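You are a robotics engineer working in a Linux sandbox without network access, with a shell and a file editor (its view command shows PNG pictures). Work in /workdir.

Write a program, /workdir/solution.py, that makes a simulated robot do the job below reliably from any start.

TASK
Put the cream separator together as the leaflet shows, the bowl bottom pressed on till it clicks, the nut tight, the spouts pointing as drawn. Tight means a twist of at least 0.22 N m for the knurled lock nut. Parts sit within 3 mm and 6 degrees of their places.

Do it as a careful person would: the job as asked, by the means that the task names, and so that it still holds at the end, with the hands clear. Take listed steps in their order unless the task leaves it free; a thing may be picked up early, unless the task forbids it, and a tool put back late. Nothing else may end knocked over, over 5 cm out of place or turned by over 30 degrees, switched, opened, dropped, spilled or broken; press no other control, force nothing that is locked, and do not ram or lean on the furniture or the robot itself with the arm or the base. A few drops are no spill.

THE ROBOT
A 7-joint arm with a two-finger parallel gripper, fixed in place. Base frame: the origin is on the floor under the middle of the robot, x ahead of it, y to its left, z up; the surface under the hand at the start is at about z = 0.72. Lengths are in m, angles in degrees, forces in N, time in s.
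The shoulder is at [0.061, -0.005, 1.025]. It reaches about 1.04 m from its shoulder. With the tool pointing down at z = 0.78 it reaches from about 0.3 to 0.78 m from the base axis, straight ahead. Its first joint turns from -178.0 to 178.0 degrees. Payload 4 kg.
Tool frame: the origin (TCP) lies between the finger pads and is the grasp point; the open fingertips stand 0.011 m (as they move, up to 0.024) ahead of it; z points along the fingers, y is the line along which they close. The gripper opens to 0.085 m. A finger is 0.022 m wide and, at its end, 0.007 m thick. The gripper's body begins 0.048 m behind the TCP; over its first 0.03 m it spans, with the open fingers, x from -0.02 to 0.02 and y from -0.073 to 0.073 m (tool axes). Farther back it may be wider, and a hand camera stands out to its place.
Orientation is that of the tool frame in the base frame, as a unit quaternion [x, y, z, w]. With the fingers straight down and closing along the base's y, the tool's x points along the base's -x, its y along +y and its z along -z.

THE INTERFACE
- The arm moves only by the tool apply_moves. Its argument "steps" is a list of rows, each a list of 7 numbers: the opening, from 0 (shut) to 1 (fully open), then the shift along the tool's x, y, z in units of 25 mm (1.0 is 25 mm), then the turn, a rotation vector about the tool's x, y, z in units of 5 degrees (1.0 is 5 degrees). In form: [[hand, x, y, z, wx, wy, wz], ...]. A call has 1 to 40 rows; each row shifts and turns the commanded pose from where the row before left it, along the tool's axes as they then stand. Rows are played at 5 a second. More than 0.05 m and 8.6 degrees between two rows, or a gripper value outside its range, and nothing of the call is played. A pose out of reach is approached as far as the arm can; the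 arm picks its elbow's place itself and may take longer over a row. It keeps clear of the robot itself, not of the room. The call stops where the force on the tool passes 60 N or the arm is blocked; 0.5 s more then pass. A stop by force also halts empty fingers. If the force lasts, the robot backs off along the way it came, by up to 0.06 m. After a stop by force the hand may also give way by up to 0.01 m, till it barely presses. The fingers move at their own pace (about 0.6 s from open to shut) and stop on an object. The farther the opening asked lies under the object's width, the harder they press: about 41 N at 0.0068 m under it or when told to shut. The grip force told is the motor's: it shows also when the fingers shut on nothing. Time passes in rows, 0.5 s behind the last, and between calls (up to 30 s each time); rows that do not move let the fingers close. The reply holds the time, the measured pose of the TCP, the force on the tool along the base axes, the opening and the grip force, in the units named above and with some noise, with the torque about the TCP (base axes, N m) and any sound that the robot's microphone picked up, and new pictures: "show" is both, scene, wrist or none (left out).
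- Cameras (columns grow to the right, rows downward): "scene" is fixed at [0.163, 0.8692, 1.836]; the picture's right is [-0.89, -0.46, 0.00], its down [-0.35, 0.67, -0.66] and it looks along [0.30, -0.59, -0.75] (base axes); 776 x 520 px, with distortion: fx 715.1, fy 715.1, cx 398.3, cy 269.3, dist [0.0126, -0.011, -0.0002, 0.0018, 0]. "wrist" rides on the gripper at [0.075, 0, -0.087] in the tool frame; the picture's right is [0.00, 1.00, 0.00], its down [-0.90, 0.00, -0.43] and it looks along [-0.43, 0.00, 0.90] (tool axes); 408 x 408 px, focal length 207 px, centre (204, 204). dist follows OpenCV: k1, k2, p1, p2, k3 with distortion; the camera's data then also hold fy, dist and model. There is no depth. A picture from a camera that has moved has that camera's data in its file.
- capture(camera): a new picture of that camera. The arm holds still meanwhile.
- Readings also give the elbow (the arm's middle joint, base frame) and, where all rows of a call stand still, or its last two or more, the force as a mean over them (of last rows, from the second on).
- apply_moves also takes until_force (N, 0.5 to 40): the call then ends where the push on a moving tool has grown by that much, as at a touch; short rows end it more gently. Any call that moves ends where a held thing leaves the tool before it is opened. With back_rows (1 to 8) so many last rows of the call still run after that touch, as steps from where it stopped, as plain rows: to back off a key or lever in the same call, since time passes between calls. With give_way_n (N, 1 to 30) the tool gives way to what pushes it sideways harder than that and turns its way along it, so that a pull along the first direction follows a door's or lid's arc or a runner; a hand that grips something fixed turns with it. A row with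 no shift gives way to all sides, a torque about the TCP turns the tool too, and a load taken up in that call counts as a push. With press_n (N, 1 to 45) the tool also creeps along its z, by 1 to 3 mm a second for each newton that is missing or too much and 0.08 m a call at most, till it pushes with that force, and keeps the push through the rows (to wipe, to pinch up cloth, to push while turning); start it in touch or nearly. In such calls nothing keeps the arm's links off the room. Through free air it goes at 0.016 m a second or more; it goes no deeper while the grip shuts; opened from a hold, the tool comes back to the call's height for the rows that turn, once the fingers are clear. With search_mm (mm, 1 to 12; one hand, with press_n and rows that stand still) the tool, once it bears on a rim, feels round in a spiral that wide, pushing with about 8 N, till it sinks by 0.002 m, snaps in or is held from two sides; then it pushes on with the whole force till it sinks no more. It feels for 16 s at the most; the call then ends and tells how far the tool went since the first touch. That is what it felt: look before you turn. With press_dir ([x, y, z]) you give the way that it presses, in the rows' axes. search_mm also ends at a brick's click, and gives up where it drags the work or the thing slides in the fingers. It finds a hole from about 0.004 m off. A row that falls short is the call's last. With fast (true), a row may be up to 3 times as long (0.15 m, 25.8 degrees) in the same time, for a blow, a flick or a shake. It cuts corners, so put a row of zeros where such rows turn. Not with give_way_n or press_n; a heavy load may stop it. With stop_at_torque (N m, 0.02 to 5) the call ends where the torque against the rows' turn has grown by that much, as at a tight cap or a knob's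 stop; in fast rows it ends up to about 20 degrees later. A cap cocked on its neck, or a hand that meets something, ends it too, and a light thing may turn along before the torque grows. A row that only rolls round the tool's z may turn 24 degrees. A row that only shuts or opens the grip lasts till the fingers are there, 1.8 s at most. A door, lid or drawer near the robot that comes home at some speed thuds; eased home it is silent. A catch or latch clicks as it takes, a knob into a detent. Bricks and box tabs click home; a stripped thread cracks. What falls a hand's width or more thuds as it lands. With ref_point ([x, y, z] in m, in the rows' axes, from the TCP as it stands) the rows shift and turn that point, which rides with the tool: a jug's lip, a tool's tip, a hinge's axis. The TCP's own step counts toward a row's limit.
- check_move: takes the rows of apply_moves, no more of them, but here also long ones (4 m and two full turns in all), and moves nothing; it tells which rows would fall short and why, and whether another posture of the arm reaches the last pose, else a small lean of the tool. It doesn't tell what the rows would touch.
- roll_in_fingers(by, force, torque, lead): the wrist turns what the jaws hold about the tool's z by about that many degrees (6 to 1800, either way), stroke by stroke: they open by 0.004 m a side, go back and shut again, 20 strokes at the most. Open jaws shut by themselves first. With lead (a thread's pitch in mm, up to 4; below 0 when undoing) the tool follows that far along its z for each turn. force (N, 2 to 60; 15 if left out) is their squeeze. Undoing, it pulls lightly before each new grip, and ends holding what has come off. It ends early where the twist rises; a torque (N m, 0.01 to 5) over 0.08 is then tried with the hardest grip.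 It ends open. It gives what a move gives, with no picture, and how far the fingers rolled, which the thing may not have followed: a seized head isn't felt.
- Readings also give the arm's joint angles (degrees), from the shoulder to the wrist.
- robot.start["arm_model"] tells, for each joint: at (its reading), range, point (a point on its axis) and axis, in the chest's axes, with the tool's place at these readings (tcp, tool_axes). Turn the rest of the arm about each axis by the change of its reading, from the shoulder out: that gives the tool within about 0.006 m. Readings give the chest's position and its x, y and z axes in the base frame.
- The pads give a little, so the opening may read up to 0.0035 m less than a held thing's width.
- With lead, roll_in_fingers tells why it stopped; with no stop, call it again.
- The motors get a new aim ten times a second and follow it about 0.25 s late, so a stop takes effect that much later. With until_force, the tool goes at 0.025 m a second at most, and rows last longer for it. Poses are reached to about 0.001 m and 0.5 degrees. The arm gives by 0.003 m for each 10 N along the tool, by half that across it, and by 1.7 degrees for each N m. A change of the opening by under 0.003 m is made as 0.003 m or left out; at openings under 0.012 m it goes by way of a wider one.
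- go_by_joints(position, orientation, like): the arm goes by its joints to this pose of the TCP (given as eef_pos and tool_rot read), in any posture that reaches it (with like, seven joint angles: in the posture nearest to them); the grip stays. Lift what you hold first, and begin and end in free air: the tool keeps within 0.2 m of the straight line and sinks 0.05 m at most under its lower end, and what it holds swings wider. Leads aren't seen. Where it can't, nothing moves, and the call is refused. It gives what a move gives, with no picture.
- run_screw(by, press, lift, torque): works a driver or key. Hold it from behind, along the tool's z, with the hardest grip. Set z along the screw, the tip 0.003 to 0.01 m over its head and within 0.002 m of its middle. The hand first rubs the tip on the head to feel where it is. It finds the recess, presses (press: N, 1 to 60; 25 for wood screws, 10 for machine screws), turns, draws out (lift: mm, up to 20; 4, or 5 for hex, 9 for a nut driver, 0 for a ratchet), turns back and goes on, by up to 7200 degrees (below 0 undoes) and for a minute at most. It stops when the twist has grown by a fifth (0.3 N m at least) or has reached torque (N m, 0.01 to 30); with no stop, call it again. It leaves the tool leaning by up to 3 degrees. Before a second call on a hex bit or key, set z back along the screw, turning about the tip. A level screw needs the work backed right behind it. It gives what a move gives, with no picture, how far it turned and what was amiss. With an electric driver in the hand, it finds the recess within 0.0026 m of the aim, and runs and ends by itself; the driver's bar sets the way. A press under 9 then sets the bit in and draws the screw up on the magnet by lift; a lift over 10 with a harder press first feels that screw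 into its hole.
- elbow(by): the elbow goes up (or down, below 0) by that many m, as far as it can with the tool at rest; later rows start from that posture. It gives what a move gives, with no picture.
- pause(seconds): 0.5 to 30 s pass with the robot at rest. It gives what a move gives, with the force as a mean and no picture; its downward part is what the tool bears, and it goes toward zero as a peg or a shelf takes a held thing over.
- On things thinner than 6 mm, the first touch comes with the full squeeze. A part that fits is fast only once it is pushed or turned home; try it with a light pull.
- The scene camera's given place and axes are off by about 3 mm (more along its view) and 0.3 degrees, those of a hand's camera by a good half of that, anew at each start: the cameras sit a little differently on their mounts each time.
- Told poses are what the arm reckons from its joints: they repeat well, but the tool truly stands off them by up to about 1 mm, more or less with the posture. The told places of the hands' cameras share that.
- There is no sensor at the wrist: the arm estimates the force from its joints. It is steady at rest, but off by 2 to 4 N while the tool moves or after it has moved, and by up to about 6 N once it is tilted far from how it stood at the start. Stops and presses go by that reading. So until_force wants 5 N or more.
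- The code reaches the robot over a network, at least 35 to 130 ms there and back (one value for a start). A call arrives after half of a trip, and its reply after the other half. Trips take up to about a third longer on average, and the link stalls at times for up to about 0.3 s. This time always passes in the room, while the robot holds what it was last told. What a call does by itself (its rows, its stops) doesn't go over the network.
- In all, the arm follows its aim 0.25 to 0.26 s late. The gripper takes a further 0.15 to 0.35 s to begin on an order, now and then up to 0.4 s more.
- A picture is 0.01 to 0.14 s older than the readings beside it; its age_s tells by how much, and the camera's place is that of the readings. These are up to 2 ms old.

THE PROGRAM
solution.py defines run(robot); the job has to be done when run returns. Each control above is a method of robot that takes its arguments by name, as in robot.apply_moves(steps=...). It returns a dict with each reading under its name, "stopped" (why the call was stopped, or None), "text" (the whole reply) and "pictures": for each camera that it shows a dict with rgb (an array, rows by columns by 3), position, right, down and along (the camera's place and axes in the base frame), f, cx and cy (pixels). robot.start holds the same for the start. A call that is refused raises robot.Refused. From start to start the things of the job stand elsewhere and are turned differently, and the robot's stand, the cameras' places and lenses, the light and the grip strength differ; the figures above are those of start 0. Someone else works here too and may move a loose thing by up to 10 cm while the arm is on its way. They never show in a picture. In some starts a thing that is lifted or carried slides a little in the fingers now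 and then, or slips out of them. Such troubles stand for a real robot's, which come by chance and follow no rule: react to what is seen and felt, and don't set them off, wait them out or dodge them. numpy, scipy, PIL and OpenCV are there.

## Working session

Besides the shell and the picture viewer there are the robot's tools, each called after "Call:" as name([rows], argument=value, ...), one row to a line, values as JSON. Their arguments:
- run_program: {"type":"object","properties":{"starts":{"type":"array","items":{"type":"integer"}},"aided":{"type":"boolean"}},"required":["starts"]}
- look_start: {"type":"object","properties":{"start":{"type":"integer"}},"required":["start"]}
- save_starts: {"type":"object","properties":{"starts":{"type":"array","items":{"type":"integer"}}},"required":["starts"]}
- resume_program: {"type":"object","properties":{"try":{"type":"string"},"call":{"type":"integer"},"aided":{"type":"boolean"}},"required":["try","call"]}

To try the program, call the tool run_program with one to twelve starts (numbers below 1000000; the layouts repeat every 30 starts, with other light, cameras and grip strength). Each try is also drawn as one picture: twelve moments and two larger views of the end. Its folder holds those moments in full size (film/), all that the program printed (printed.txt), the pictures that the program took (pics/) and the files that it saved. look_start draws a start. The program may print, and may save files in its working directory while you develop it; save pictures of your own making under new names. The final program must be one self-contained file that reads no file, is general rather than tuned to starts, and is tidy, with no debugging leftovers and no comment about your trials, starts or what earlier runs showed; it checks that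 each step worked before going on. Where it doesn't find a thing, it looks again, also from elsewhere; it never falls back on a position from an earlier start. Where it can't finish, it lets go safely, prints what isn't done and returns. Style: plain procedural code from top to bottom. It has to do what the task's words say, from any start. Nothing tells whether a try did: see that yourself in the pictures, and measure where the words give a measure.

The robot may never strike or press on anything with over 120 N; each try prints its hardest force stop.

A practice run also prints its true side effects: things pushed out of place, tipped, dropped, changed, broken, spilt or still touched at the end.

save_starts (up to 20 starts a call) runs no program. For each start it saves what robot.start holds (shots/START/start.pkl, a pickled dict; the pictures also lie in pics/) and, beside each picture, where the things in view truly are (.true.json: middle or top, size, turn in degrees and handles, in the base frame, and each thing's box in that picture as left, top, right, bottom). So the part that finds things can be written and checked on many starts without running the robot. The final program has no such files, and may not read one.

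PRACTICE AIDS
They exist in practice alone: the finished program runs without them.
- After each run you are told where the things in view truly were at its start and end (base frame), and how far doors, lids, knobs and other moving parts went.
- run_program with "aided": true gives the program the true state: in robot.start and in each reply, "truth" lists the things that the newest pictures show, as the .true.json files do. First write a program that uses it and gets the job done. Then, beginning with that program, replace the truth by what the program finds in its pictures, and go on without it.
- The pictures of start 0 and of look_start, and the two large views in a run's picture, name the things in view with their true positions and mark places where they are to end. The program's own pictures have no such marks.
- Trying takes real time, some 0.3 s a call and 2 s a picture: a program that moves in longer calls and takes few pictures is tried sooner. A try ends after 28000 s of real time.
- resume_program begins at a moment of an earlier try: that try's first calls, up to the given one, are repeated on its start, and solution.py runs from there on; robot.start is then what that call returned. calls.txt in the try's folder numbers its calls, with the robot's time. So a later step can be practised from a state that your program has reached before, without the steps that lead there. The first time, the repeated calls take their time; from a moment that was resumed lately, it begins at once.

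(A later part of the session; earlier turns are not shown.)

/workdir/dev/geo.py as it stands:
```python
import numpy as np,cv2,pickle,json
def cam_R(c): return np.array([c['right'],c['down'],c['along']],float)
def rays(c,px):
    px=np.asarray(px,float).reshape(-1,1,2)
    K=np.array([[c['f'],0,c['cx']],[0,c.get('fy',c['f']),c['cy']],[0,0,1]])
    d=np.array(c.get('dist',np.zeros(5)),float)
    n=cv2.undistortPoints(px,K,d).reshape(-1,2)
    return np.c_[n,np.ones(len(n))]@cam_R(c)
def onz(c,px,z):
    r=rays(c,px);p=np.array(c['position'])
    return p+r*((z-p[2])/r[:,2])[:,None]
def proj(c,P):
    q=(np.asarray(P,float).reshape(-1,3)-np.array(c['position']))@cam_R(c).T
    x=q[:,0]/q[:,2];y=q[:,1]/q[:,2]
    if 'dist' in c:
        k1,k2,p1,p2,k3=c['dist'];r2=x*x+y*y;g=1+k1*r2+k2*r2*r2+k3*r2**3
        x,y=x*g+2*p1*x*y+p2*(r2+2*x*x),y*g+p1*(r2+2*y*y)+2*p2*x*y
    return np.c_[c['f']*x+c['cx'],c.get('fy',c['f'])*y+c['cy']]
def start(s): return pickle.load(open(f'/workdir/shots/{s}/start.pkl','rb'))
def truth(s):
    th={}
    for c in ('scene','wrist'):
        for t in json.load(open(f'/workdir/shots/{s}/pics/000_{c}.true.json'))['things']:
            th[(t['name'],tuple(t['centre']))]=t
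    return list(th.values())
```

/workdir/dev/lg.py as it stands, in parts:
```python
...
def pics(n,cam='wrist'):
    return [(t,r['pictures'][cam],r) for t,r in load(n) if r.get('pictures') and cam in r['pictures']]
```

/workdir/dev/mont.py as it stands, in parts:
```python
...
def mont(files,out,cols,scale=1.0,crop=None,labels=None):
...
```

View /workdir/dev/m1.png

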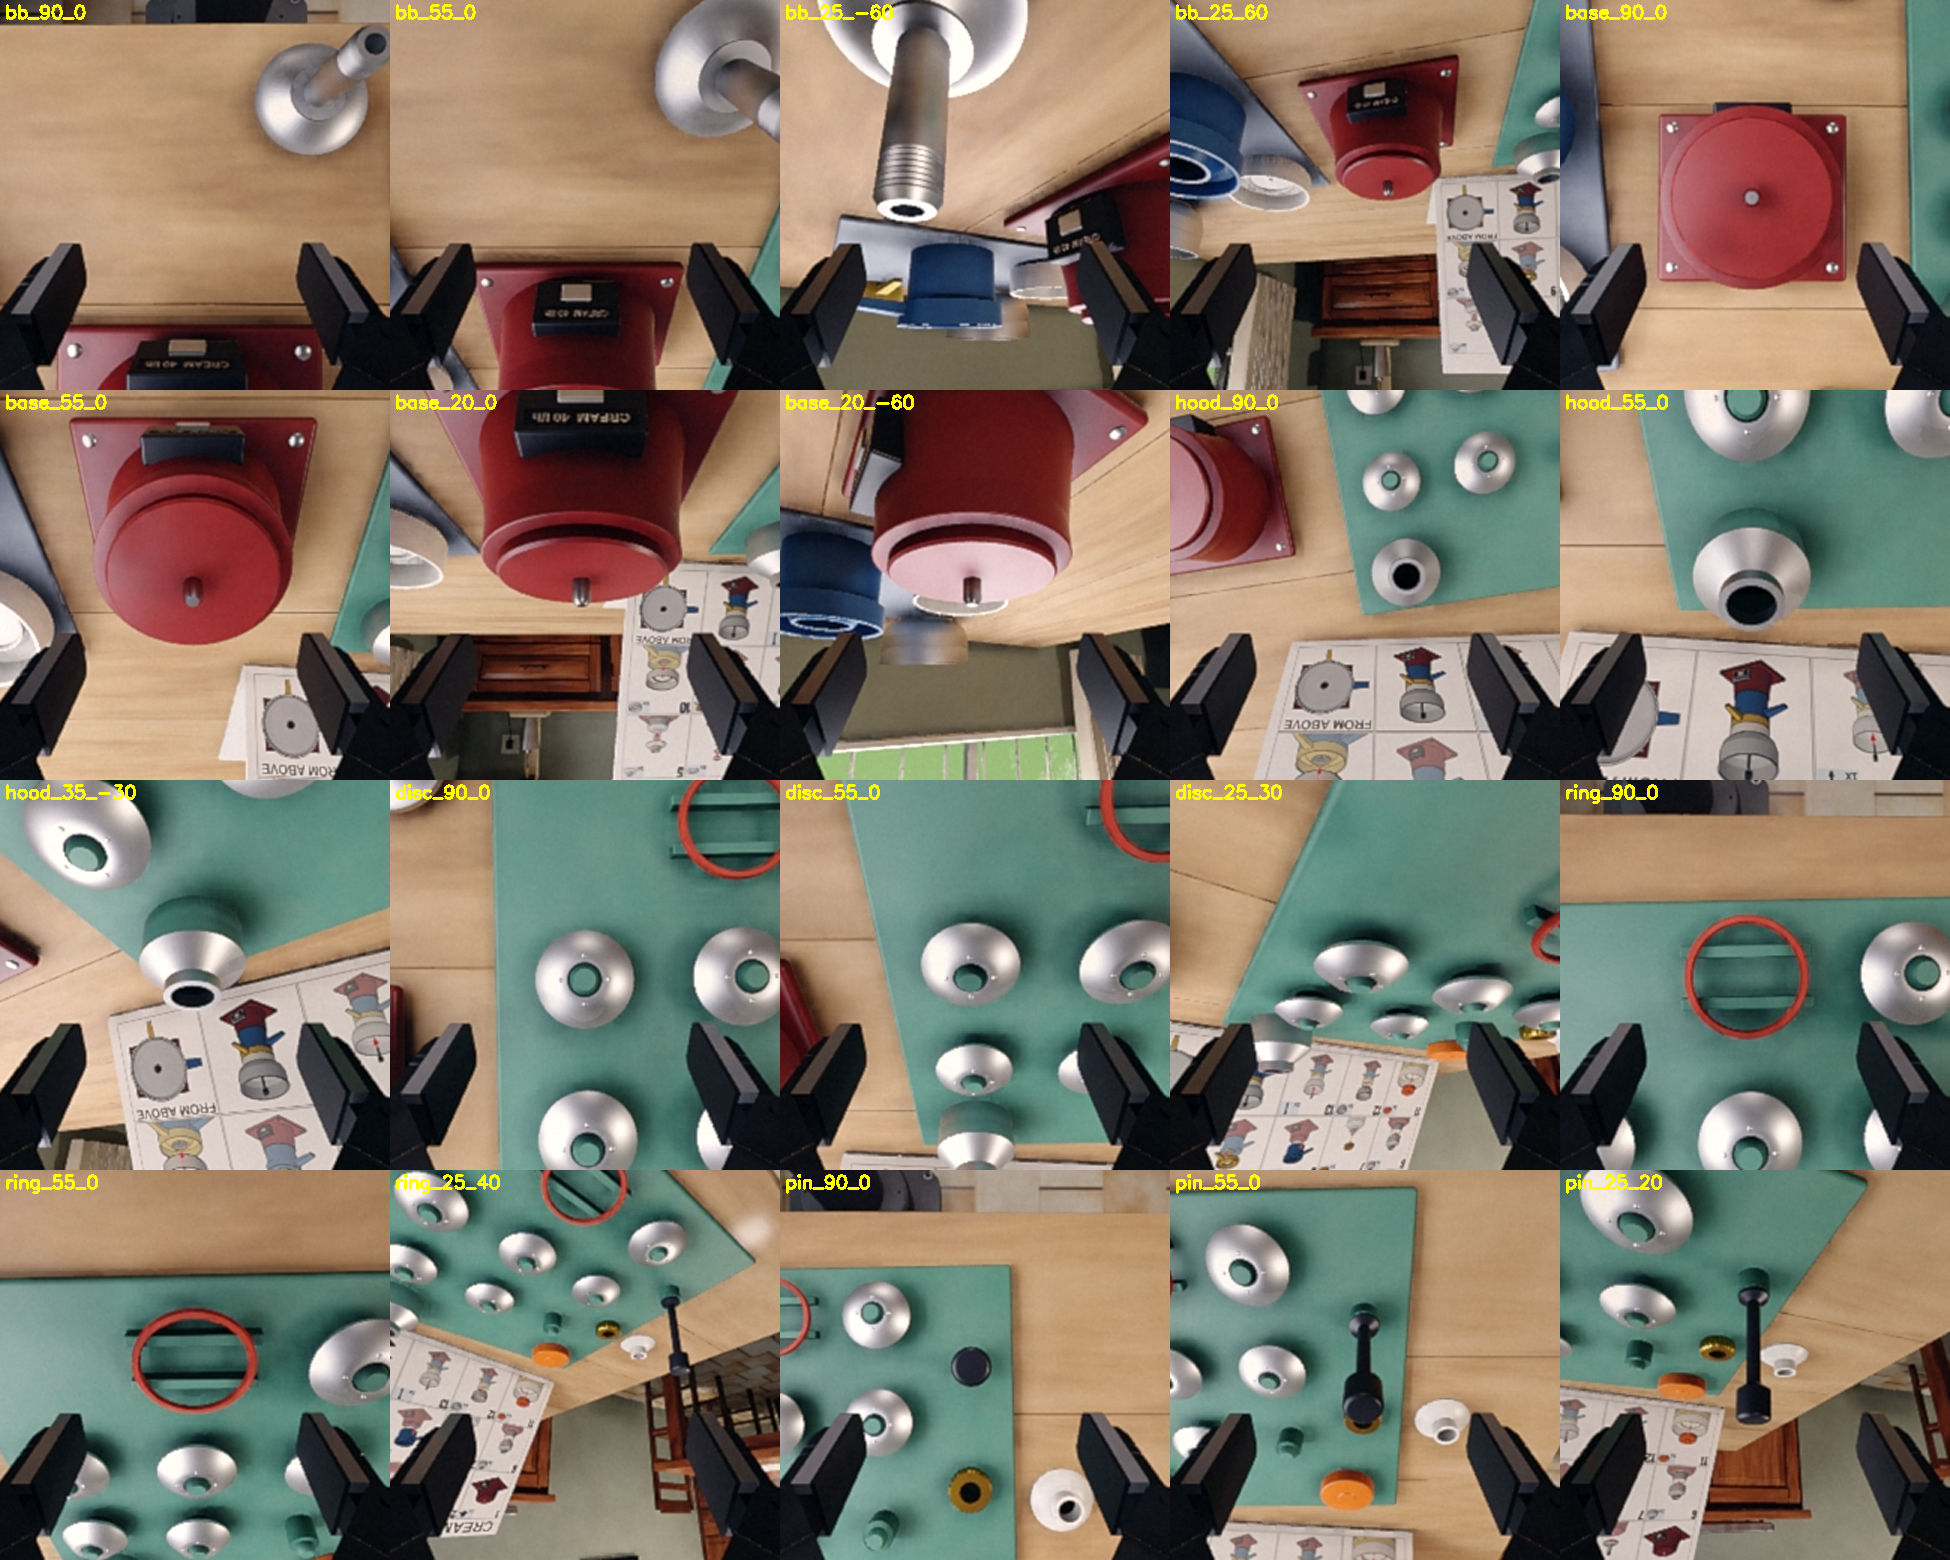

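View /workdir/dev/m2.png

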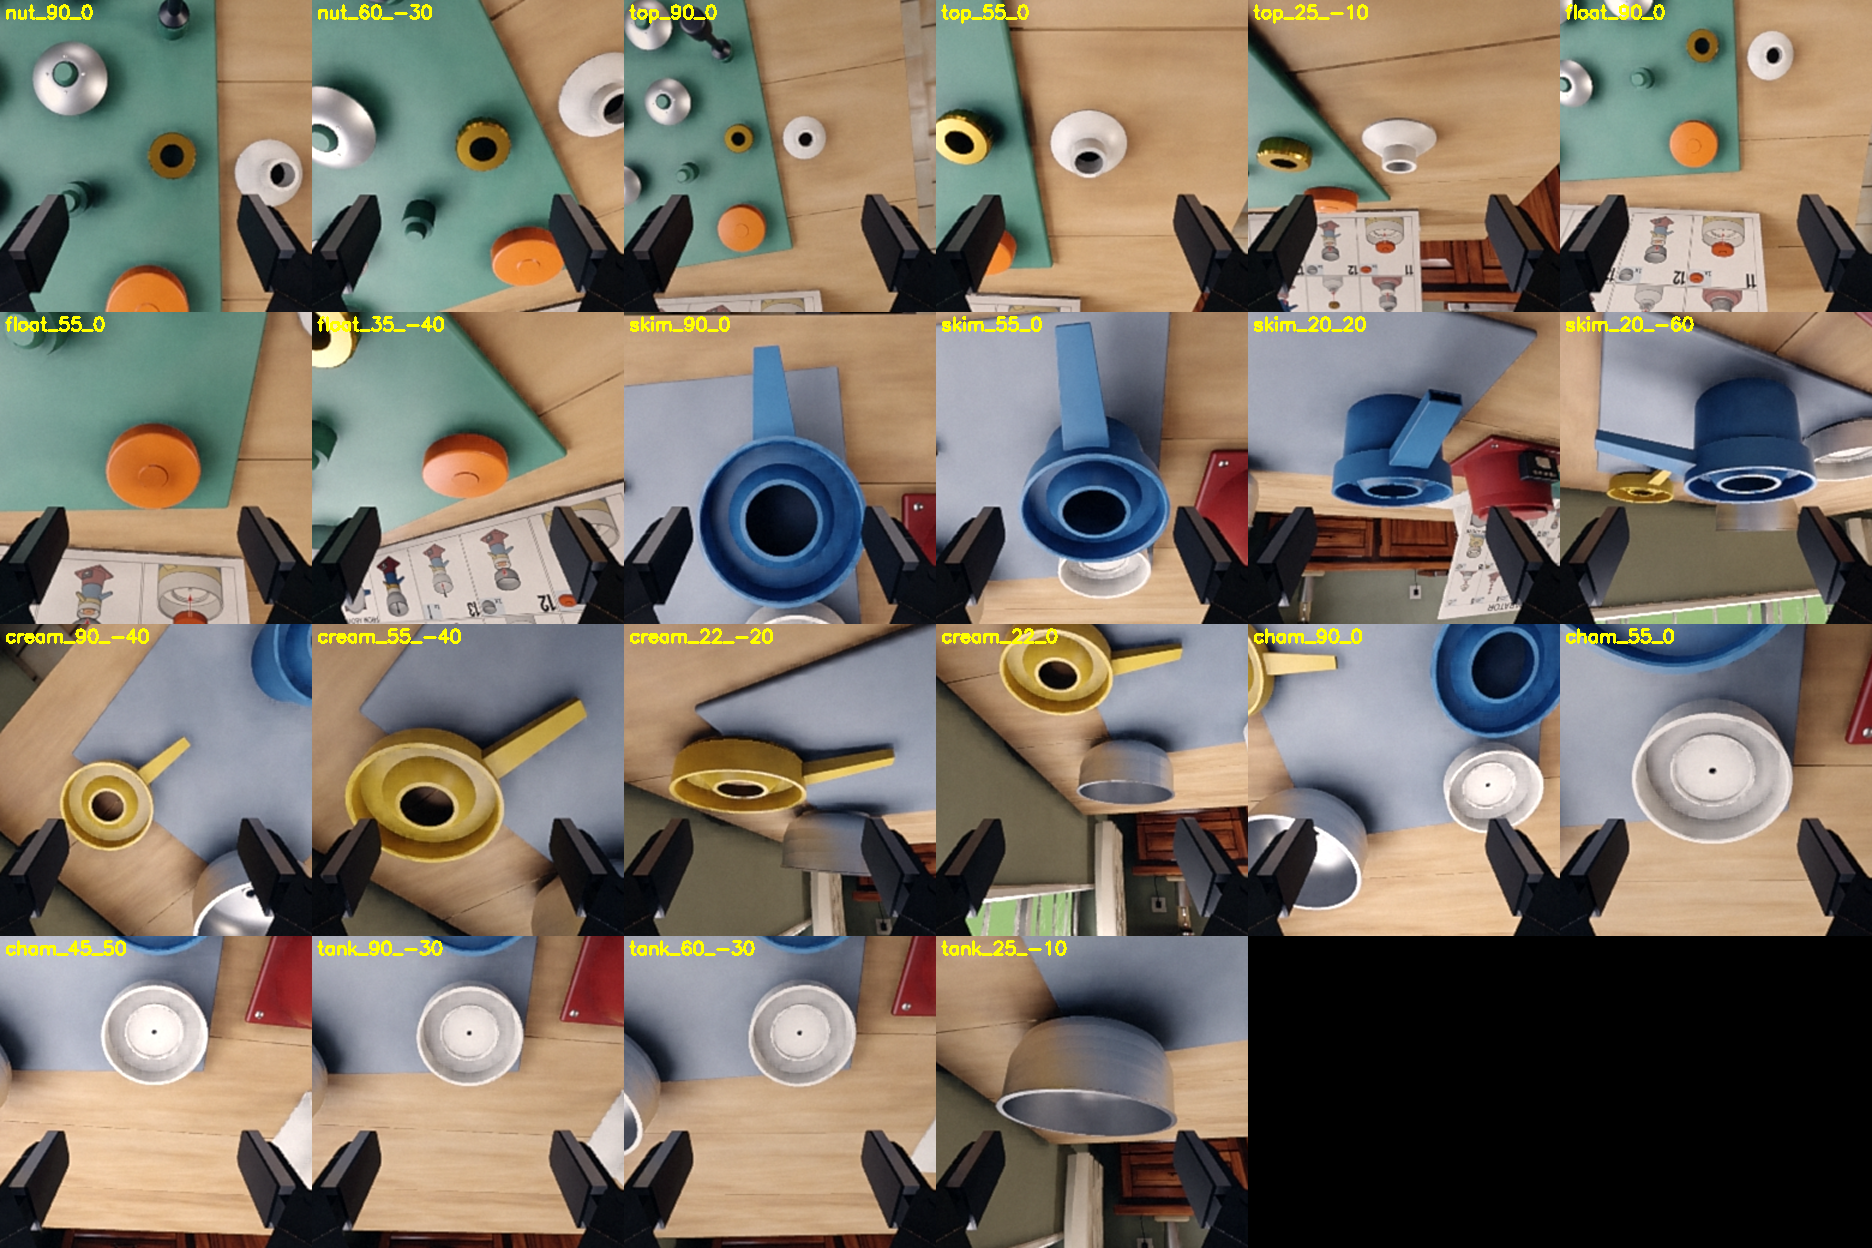

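View /workdir/runs/005_start0/film.png

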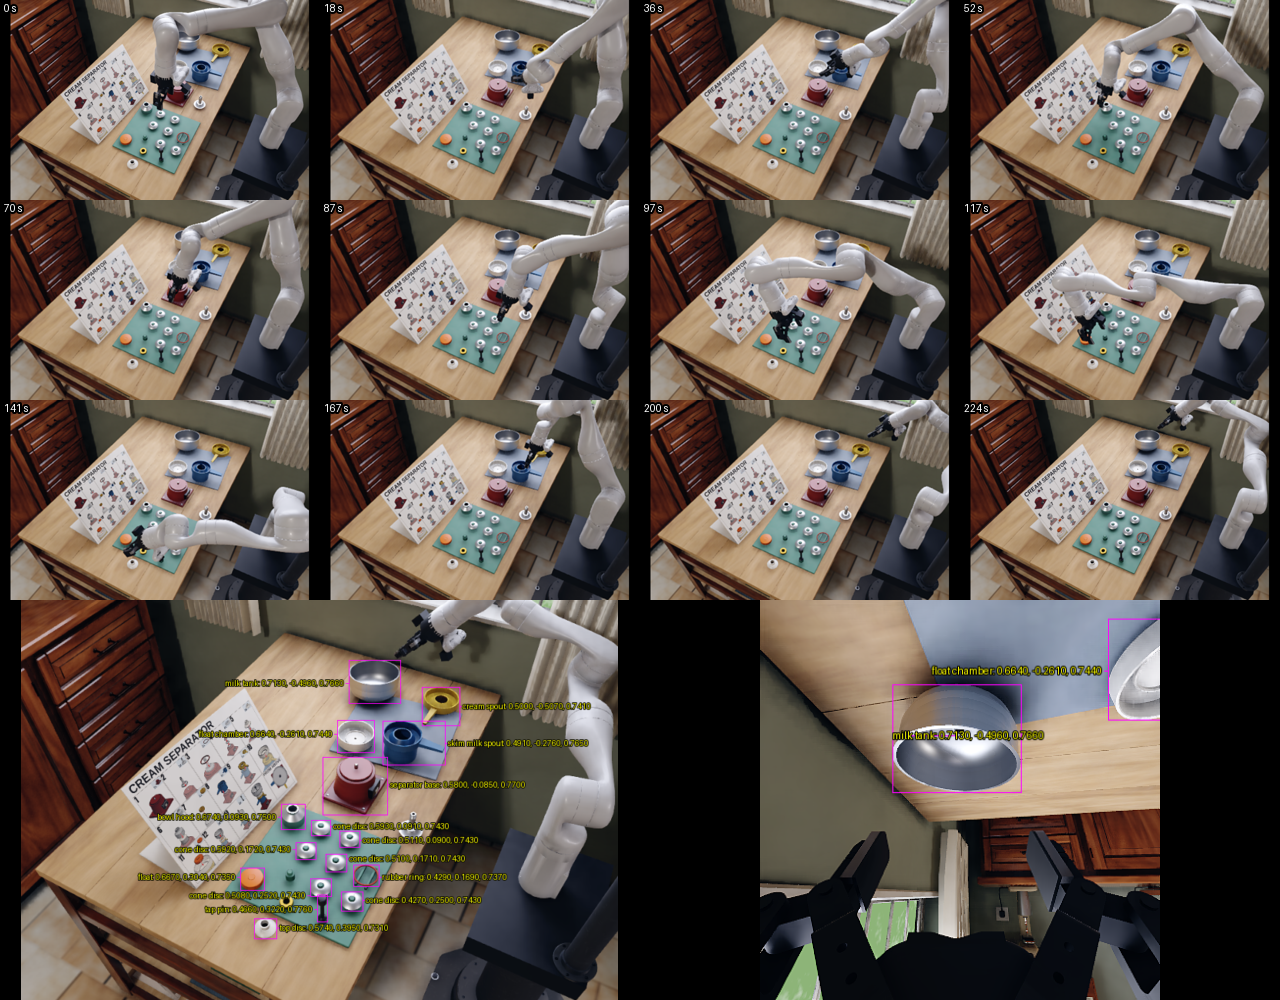

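```bash
cd /workdir/dev; cat > prof.py <<'E'
from geo import *; from lg import *; from mont import *
from scipy.ndimage import map_coordinates, maximum_filter
from scipy.optimize import minimize
def grads(c,s=0.7):
    im=cv2.GaussianBlur(np.sqrt(c['rgb'].astype(np.float32)/255+0.02),(0,0),s)
    return cv2.Scharr(im,-1,1,0)/32,cv2.Scharr(im,-1,0,1)/32
def samp(im,px):
    return cv2.remap(im,px[...,0].astype(np.float32)-OFF,px[...,1].astype(np.float32)-OFF,cv2.INTER_LINEAR)
OFF=0.5
def circ_score(c,g,xy,r,z,n=96,cap=0.04):
    a=np.linspace(0,2*np.pi,n,endpoint=False)
    r=np.asarray(r).reshape(-1,1);z=np.asarray(z).reshape(-1,1)
    P=np.stack([xy[0]+r*np.cos(a),xy[1]+r*np.sin(a),z+0*a],-1)
    px=proj(c,P).reshape(len(r),n,2)
    t=np.roll(px,-1,1)-np.roll(px,1,1);t/=np.linalg.norm(t,axis=-1,keepdims=True)+1e-9
    gx=samp(g[0],px);gy=samp(g[1],px)
    gn=np.linalg.norm(gx*t[...,1:2]-gy*t[...,0:1],axis=-1);gt=np.linalg.norm(gx*t[...,0:1]+gy*t[...,1:2],axis=-1)
    e=np.maximum(gn-gt,0)
    return (e/(e+cap)).mean(1)
def hough(cs,xy,rmax,z0,z1,st=0.00025):
    rr=np.arange(0.001,rmax,st);zz=np.arange(z0,z1,st)
    R,Z=np.meshgrid(rr,zz);H=0
    for c in cs:
        g=grads(c)
        H=H+np.concatenate([circ_score(c,g,xy,R.ravel()[i:i+20000],Z.ravel()[i:i+20000]) for i in range(0,R.size,20000)]).reshape(R.shape)
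    return rr,zz,H/len(cs)
def peaks(rr,zz,H,k=8):
    m=(H==maximum_filter(H,(11,5)));i,j=np.nonzero(m);o=np.argsort(-H[i,j])[:k]
    return [(rr[j[a]],zz[i[a]],H[i[a],j[a]]) for a in o]
def refine(cs,xy,circs):
    gs=[grads(c) for c in cs];circs=np.array(circs)
    f=lambda v:-sum(circ_score(c,g,np.array(xy)+v/1000,circs[:,0],circs[:,1]).sum() for c,g in zip(cs,gs))
    G=[np.array([a,b]) for a in np.arange(-3,3.1,.5) for b in np.arange(-3,3.1,.5)]
    v=min(G,key=f);v=minimize(f,v,method='Nelder-Mead',options=dict(initial_simplex=v+np.array([[0,0],[.3,0],[0,.3]]),xatol=.02)).x
    return np.array(xy)+v/1000
def crop(c,ctr,rad,circs,xy,size=380):
    p=proj(c,ctr)[0];d=(np.array(ctr)-c['position'])@c['along'];h=rad*c['f']/d*1.15;s=size/(2*h)
    M=np.array([[s,0,size/2-s*(p[0]-OFF)],[0,s,size/2-s*(p[1]-OFF)]])
    im=cv2.warpAffine(c['rgb'][:,:,::-1].copy(),M,(size,size),flags=cv2.INTER_CUBIC)
    a=np.linspace(0,2*np.pi,40,endpoint=False)
    cols=[(0,0,255),(0,255,0),(255,0,0),(0,255,255),(255,0,255),(255,255,0),(0,128,255),(255,255,255),(0,0,0),(128,128,255)]
    for k,(r,z) in enumerate(circs):
        q=(proj(c,np.c_[xy[0]+r*np.cos(a),xy[1]+r*np.sin(a),z+0*a])-OFF)*s+M[:,2]
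        for u in q: cv2.circle(im,(int(u[0]*16),int(u[1]*16)),16,cols[k%10],-1,cv2.LINE_AA,4)
    return cv2.rotate(im,cv2.ROTATE_180)
def study(name,cs,xy,rmax,z0,z1,k=8,zb=None):
    for it in range(3):
        rr,zz,H=hough(cs,xy,rmax,z0,z1,0.0005 if it<2 else 0.00025)
        pk=peaks(rr,zz,H,k)
        if it<2: xy=refine(cs,xy,[p[:2] for p in pk[:3]])
    zb=z0+0.003 if zb is None else zb
    print(name,np.round(xy,4),' '.join(f'({p[0]*1000:.2f},{(p[1]-zb)*1000:.2f}:{p[2]:.2f})' for p in pk))
    Hi=cv2.applyColorMap(np.uint8(255*(H[::-1]/H.max())**1.5),cv2.COLORMAP_JET)
    s=380/max(Hi.shape[:2]);Hi=cv2.resize(Hi,None,fx=s,fy=s)
    return [Hi]+[crop(c,[xy[0],xy[1],(z0+z1)/2],max(rmax,(z1-z0)/2),[p[:2] for p in pk],xy) for c in cs[:4]]+[Hi*0]*max(0,4-len(cs))
E
cat > p1.py <<'E'
from prof import *
P={t:c for t,c,r in pics(5)}
g=lambda *a:[P[x] for x in a]
o=[]
o+=study('base',g('base_90_0','base_55_0','base_20_0','base_20_-60'),(0.58,-0.085),0.062,0.785,0.825,zb=0.72)
o+=study('disc',g('disc_90_0','disc_55_0','disc_25_30','hood_55_0'),(0.511,0.09),0.03,0.73,0.755,5,zb=0.72)
o+=study('hood',g('hood_90_0','hood_55_0','hood_35_-30'),(0.674,0.093),0.035,0.722,0.778,6,zb=0.727)
o+=study('top',g('top_55_0','top_25_-10','nut_90_0','pin_90_0','top_90_0'),(0.574,0.395),0.03,0.717,0.747,6,zb=0.72)
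mont(o,'m1.png',5)
E
python3 p1.py
```

```text
base [ 0.5798 -0.0874] (43.00,86.00:0.53) (3.00,100.75:0.52) (4.25,87.25:0.47) (50.75,78.50:0.46) (3.00,85.00:0.45) (48.50,82.75:0.40) (3.75,65.00:0.34) (43.00,78.75:0.32)
disc [0.512 0.088] (8.25,28.75:0.56) (24.50,20.25:0.48) (5.75,32.75:0.38) (25.75,12.75:0.32) (9.50,10.00:0.32)
hood [0.6741 0.091 ] (11.00,46.50:0.88) (29.50,26.25:0.60) (13.00,36.50:0.53) (15.25,39.75:0.46) (10.75,34.25:0.45) (33.00,13.50:0.29)
top [0.575  0.3929] (8.00,21.50:0.80) (24.75,2.00:0.63) (5.50,13.75:0.61) (7.00,9.50:0.52) (5.25,25.75:0.46) (11.50,11.25:0.34)
```

View /workdir/dev/m1.png

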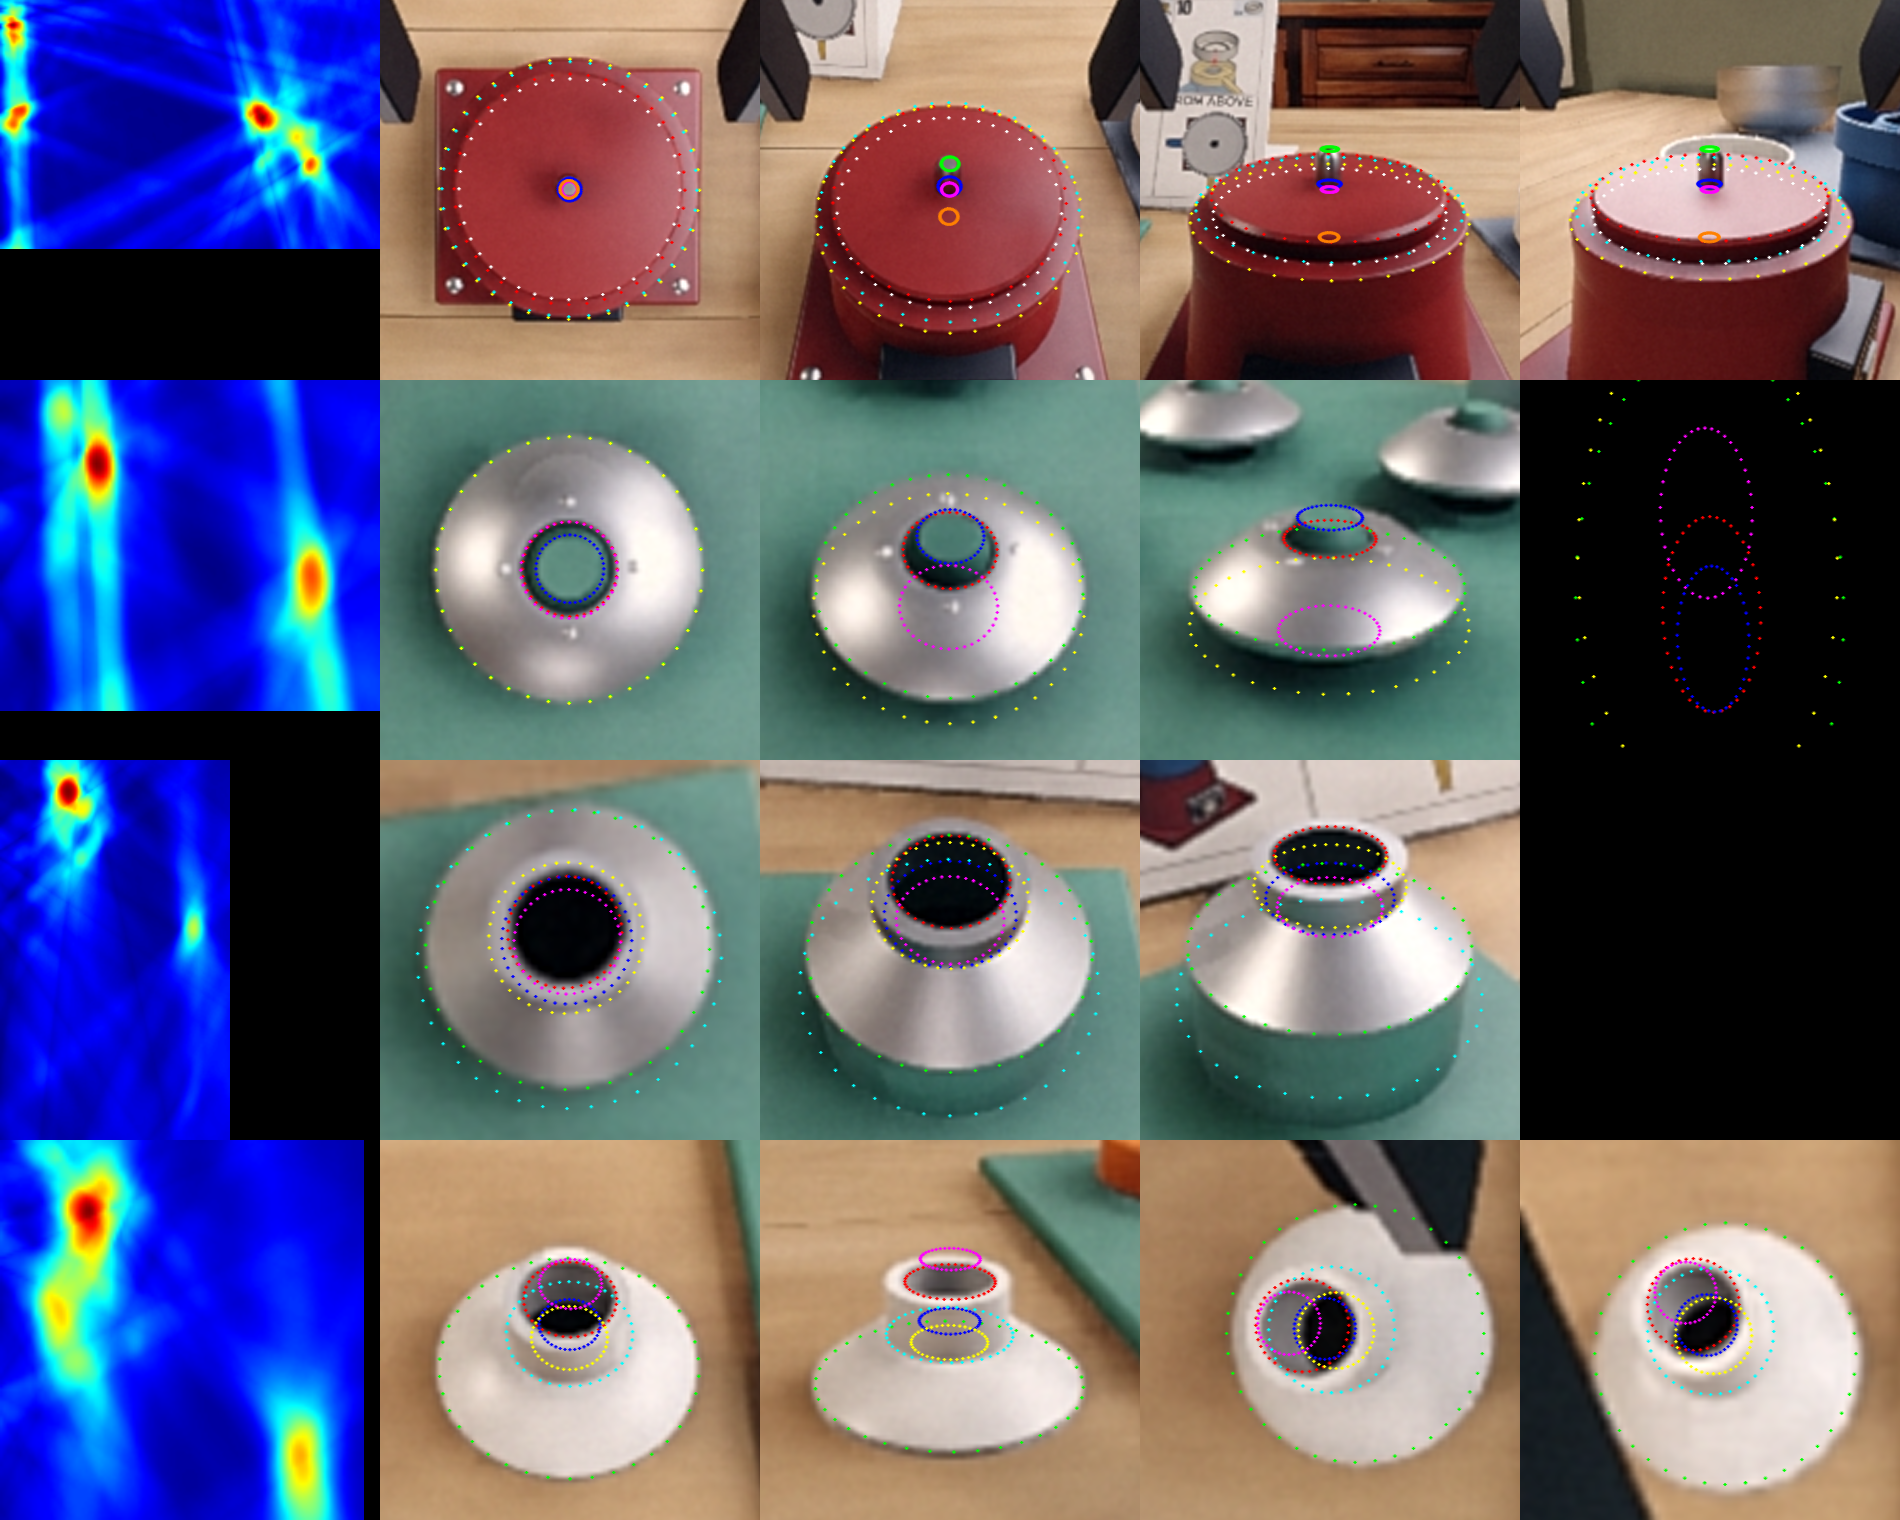

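```bash
cd /workdir/dev; cat > p1.py <<'E'
from prof import *
P={t:c for t,c,r in pics(5)}
g=lambda *a:[P[x] for x in a]
o=[]
c=P['bb_90_0'];print(onz(c,[(74+311/1.5,74+99/1.5)],0.725))
xy=onz(c,[(74+311/1.5,74+99/1.5)],0.725)[0,:2]
o+=study('bb',g('bb_90_0','bb_55_0','bb_25_-60'),xy,0.035,0.717,0.81,9,zb=0.72)
o+=study('ring',g('ring_90_0','ring_55_0','disc_90_0','ring_25_40'),(0.429,0.168),0.035,0.73,0.745,4,zb=0.72)
o+=study('nut',g('nut_90_0','nut_60_-30','top_25_-10','top_55_0','pin_25_20'),(0.5627,0.3075),0.02,0.722,0.745,5,zb=0.727)
o+=study('float',g('float_55_0','float_35_-40','float_90_0','nut_60_-30'),(0.667,0.303),0.032,0.722,0.75,6,zb=0.727)
o+=study('pin',g('pin_90_0','pin_55_0','pin_25_20','nut_90_0'),(0.466,0.321),0.016,0.725,0.83,8,zb=0.728)
mont(o,'m1.png',5)
o=[]
T=[t for t in truth(0)]
o+=study('skim',g('skim_90_0','skim_55_0','skim_20_20','skim_20_-60'),(0.491,-0.277),0.06,0.722,0.81,10,zb=0.727)
o+=study('cream',g('cream_55_-40','cream_22_-20','cream_90_-40','cream_22_0'),(0.5,-0.508),0.06,0.722,0.765,8,zb=0.727)
o+=study('cham',g('cham_55_0','cham_45_50','cham_90_0','skim_55_0'),(0.664,-0.262),0.06,0.722,0.77,10,zb=0.727)
mont(o,'m2.png',5)
E
python3 p1.py
```

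```text
[[ 0.38807381 -0.0180348   0.725     ]]
bb [ 0.3885 -0.0183] (5.00,71.75:0.52) (29.75,8.25:0.45) (4.25,68.25:0.45) (2.00,72.00:0.44) (2.75,70.25:0.43) (1.25,64.75:0.37) (1.50,75.50:0.36) (6.75,54.50:0.29) (15.75,22.25:0.27)
ring [0.4294 0.1675] (26.25,19.25:0.64) (27.00,15.75:0.62) (29.25,20.00:0.62) (29.75,16.50:0.61)
nut [0.5619 0.3075] (6.00,7.00:0.29) (4.00,11.00:0.26) (3.25,3.75:0.25) (2.50,3.25:0.25) (5.75,-5.00:0.23)
float [0.667  0.3021] (27.00,14.50:0.65) (28.25,4.25:0.40) (31.75,8.25:0.37) (7.25,17.75:0.25) (9.00,16.00:0.22) (2.50,10.75:0.20)
pin [0.467  0.3205] (9.75,95.25:0.43) (10.25,80.25:0.42) (10.25,15.25:0.38) (10.50,12.50:0.37) (9.25,100.25:0.37) (11.00,0.50:0.36) (14.75,5.75:0.36) (7.00,96.50:0.35)
skim [ 0.4908 -0.2734] (12.50,73.50:0.36) (1.75,69.75:0.35) (22.75,81.25:0.30) (43.50,83.00:0.30) (20.00,81.00:0.30) (3.00,78.00:0.29) (45.25,83.00:0.29) (31.75,83.00:0.29) (13.00,65.75:0.29) (8.75,72.75:0.29)
cream [ 0.5003 -0.5075] (1.00,15.00:0.29) (18.00,21.25:0.27) (22.00,35.75:0.24) (48.25,29.25:0.23) (45.75,33.00:0.22) (6.75,38.00:0.22) (10.00,38.00:0.22) (13.75,21.50:0.22)
cham [ 0.6647 -0.2632] (2.50,11.00:0.67) (54.75,35.50:0.60) (54.25,32.25:0.53) (50.50,34.50:0.50) (32.25,16.25:0.41) (29.75,9.00:0.39) (54.00,7.25:0.39) (31.00,12.75:0.38) (49.25,13.00:0.37) (50.00,21.25:0.36)
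```

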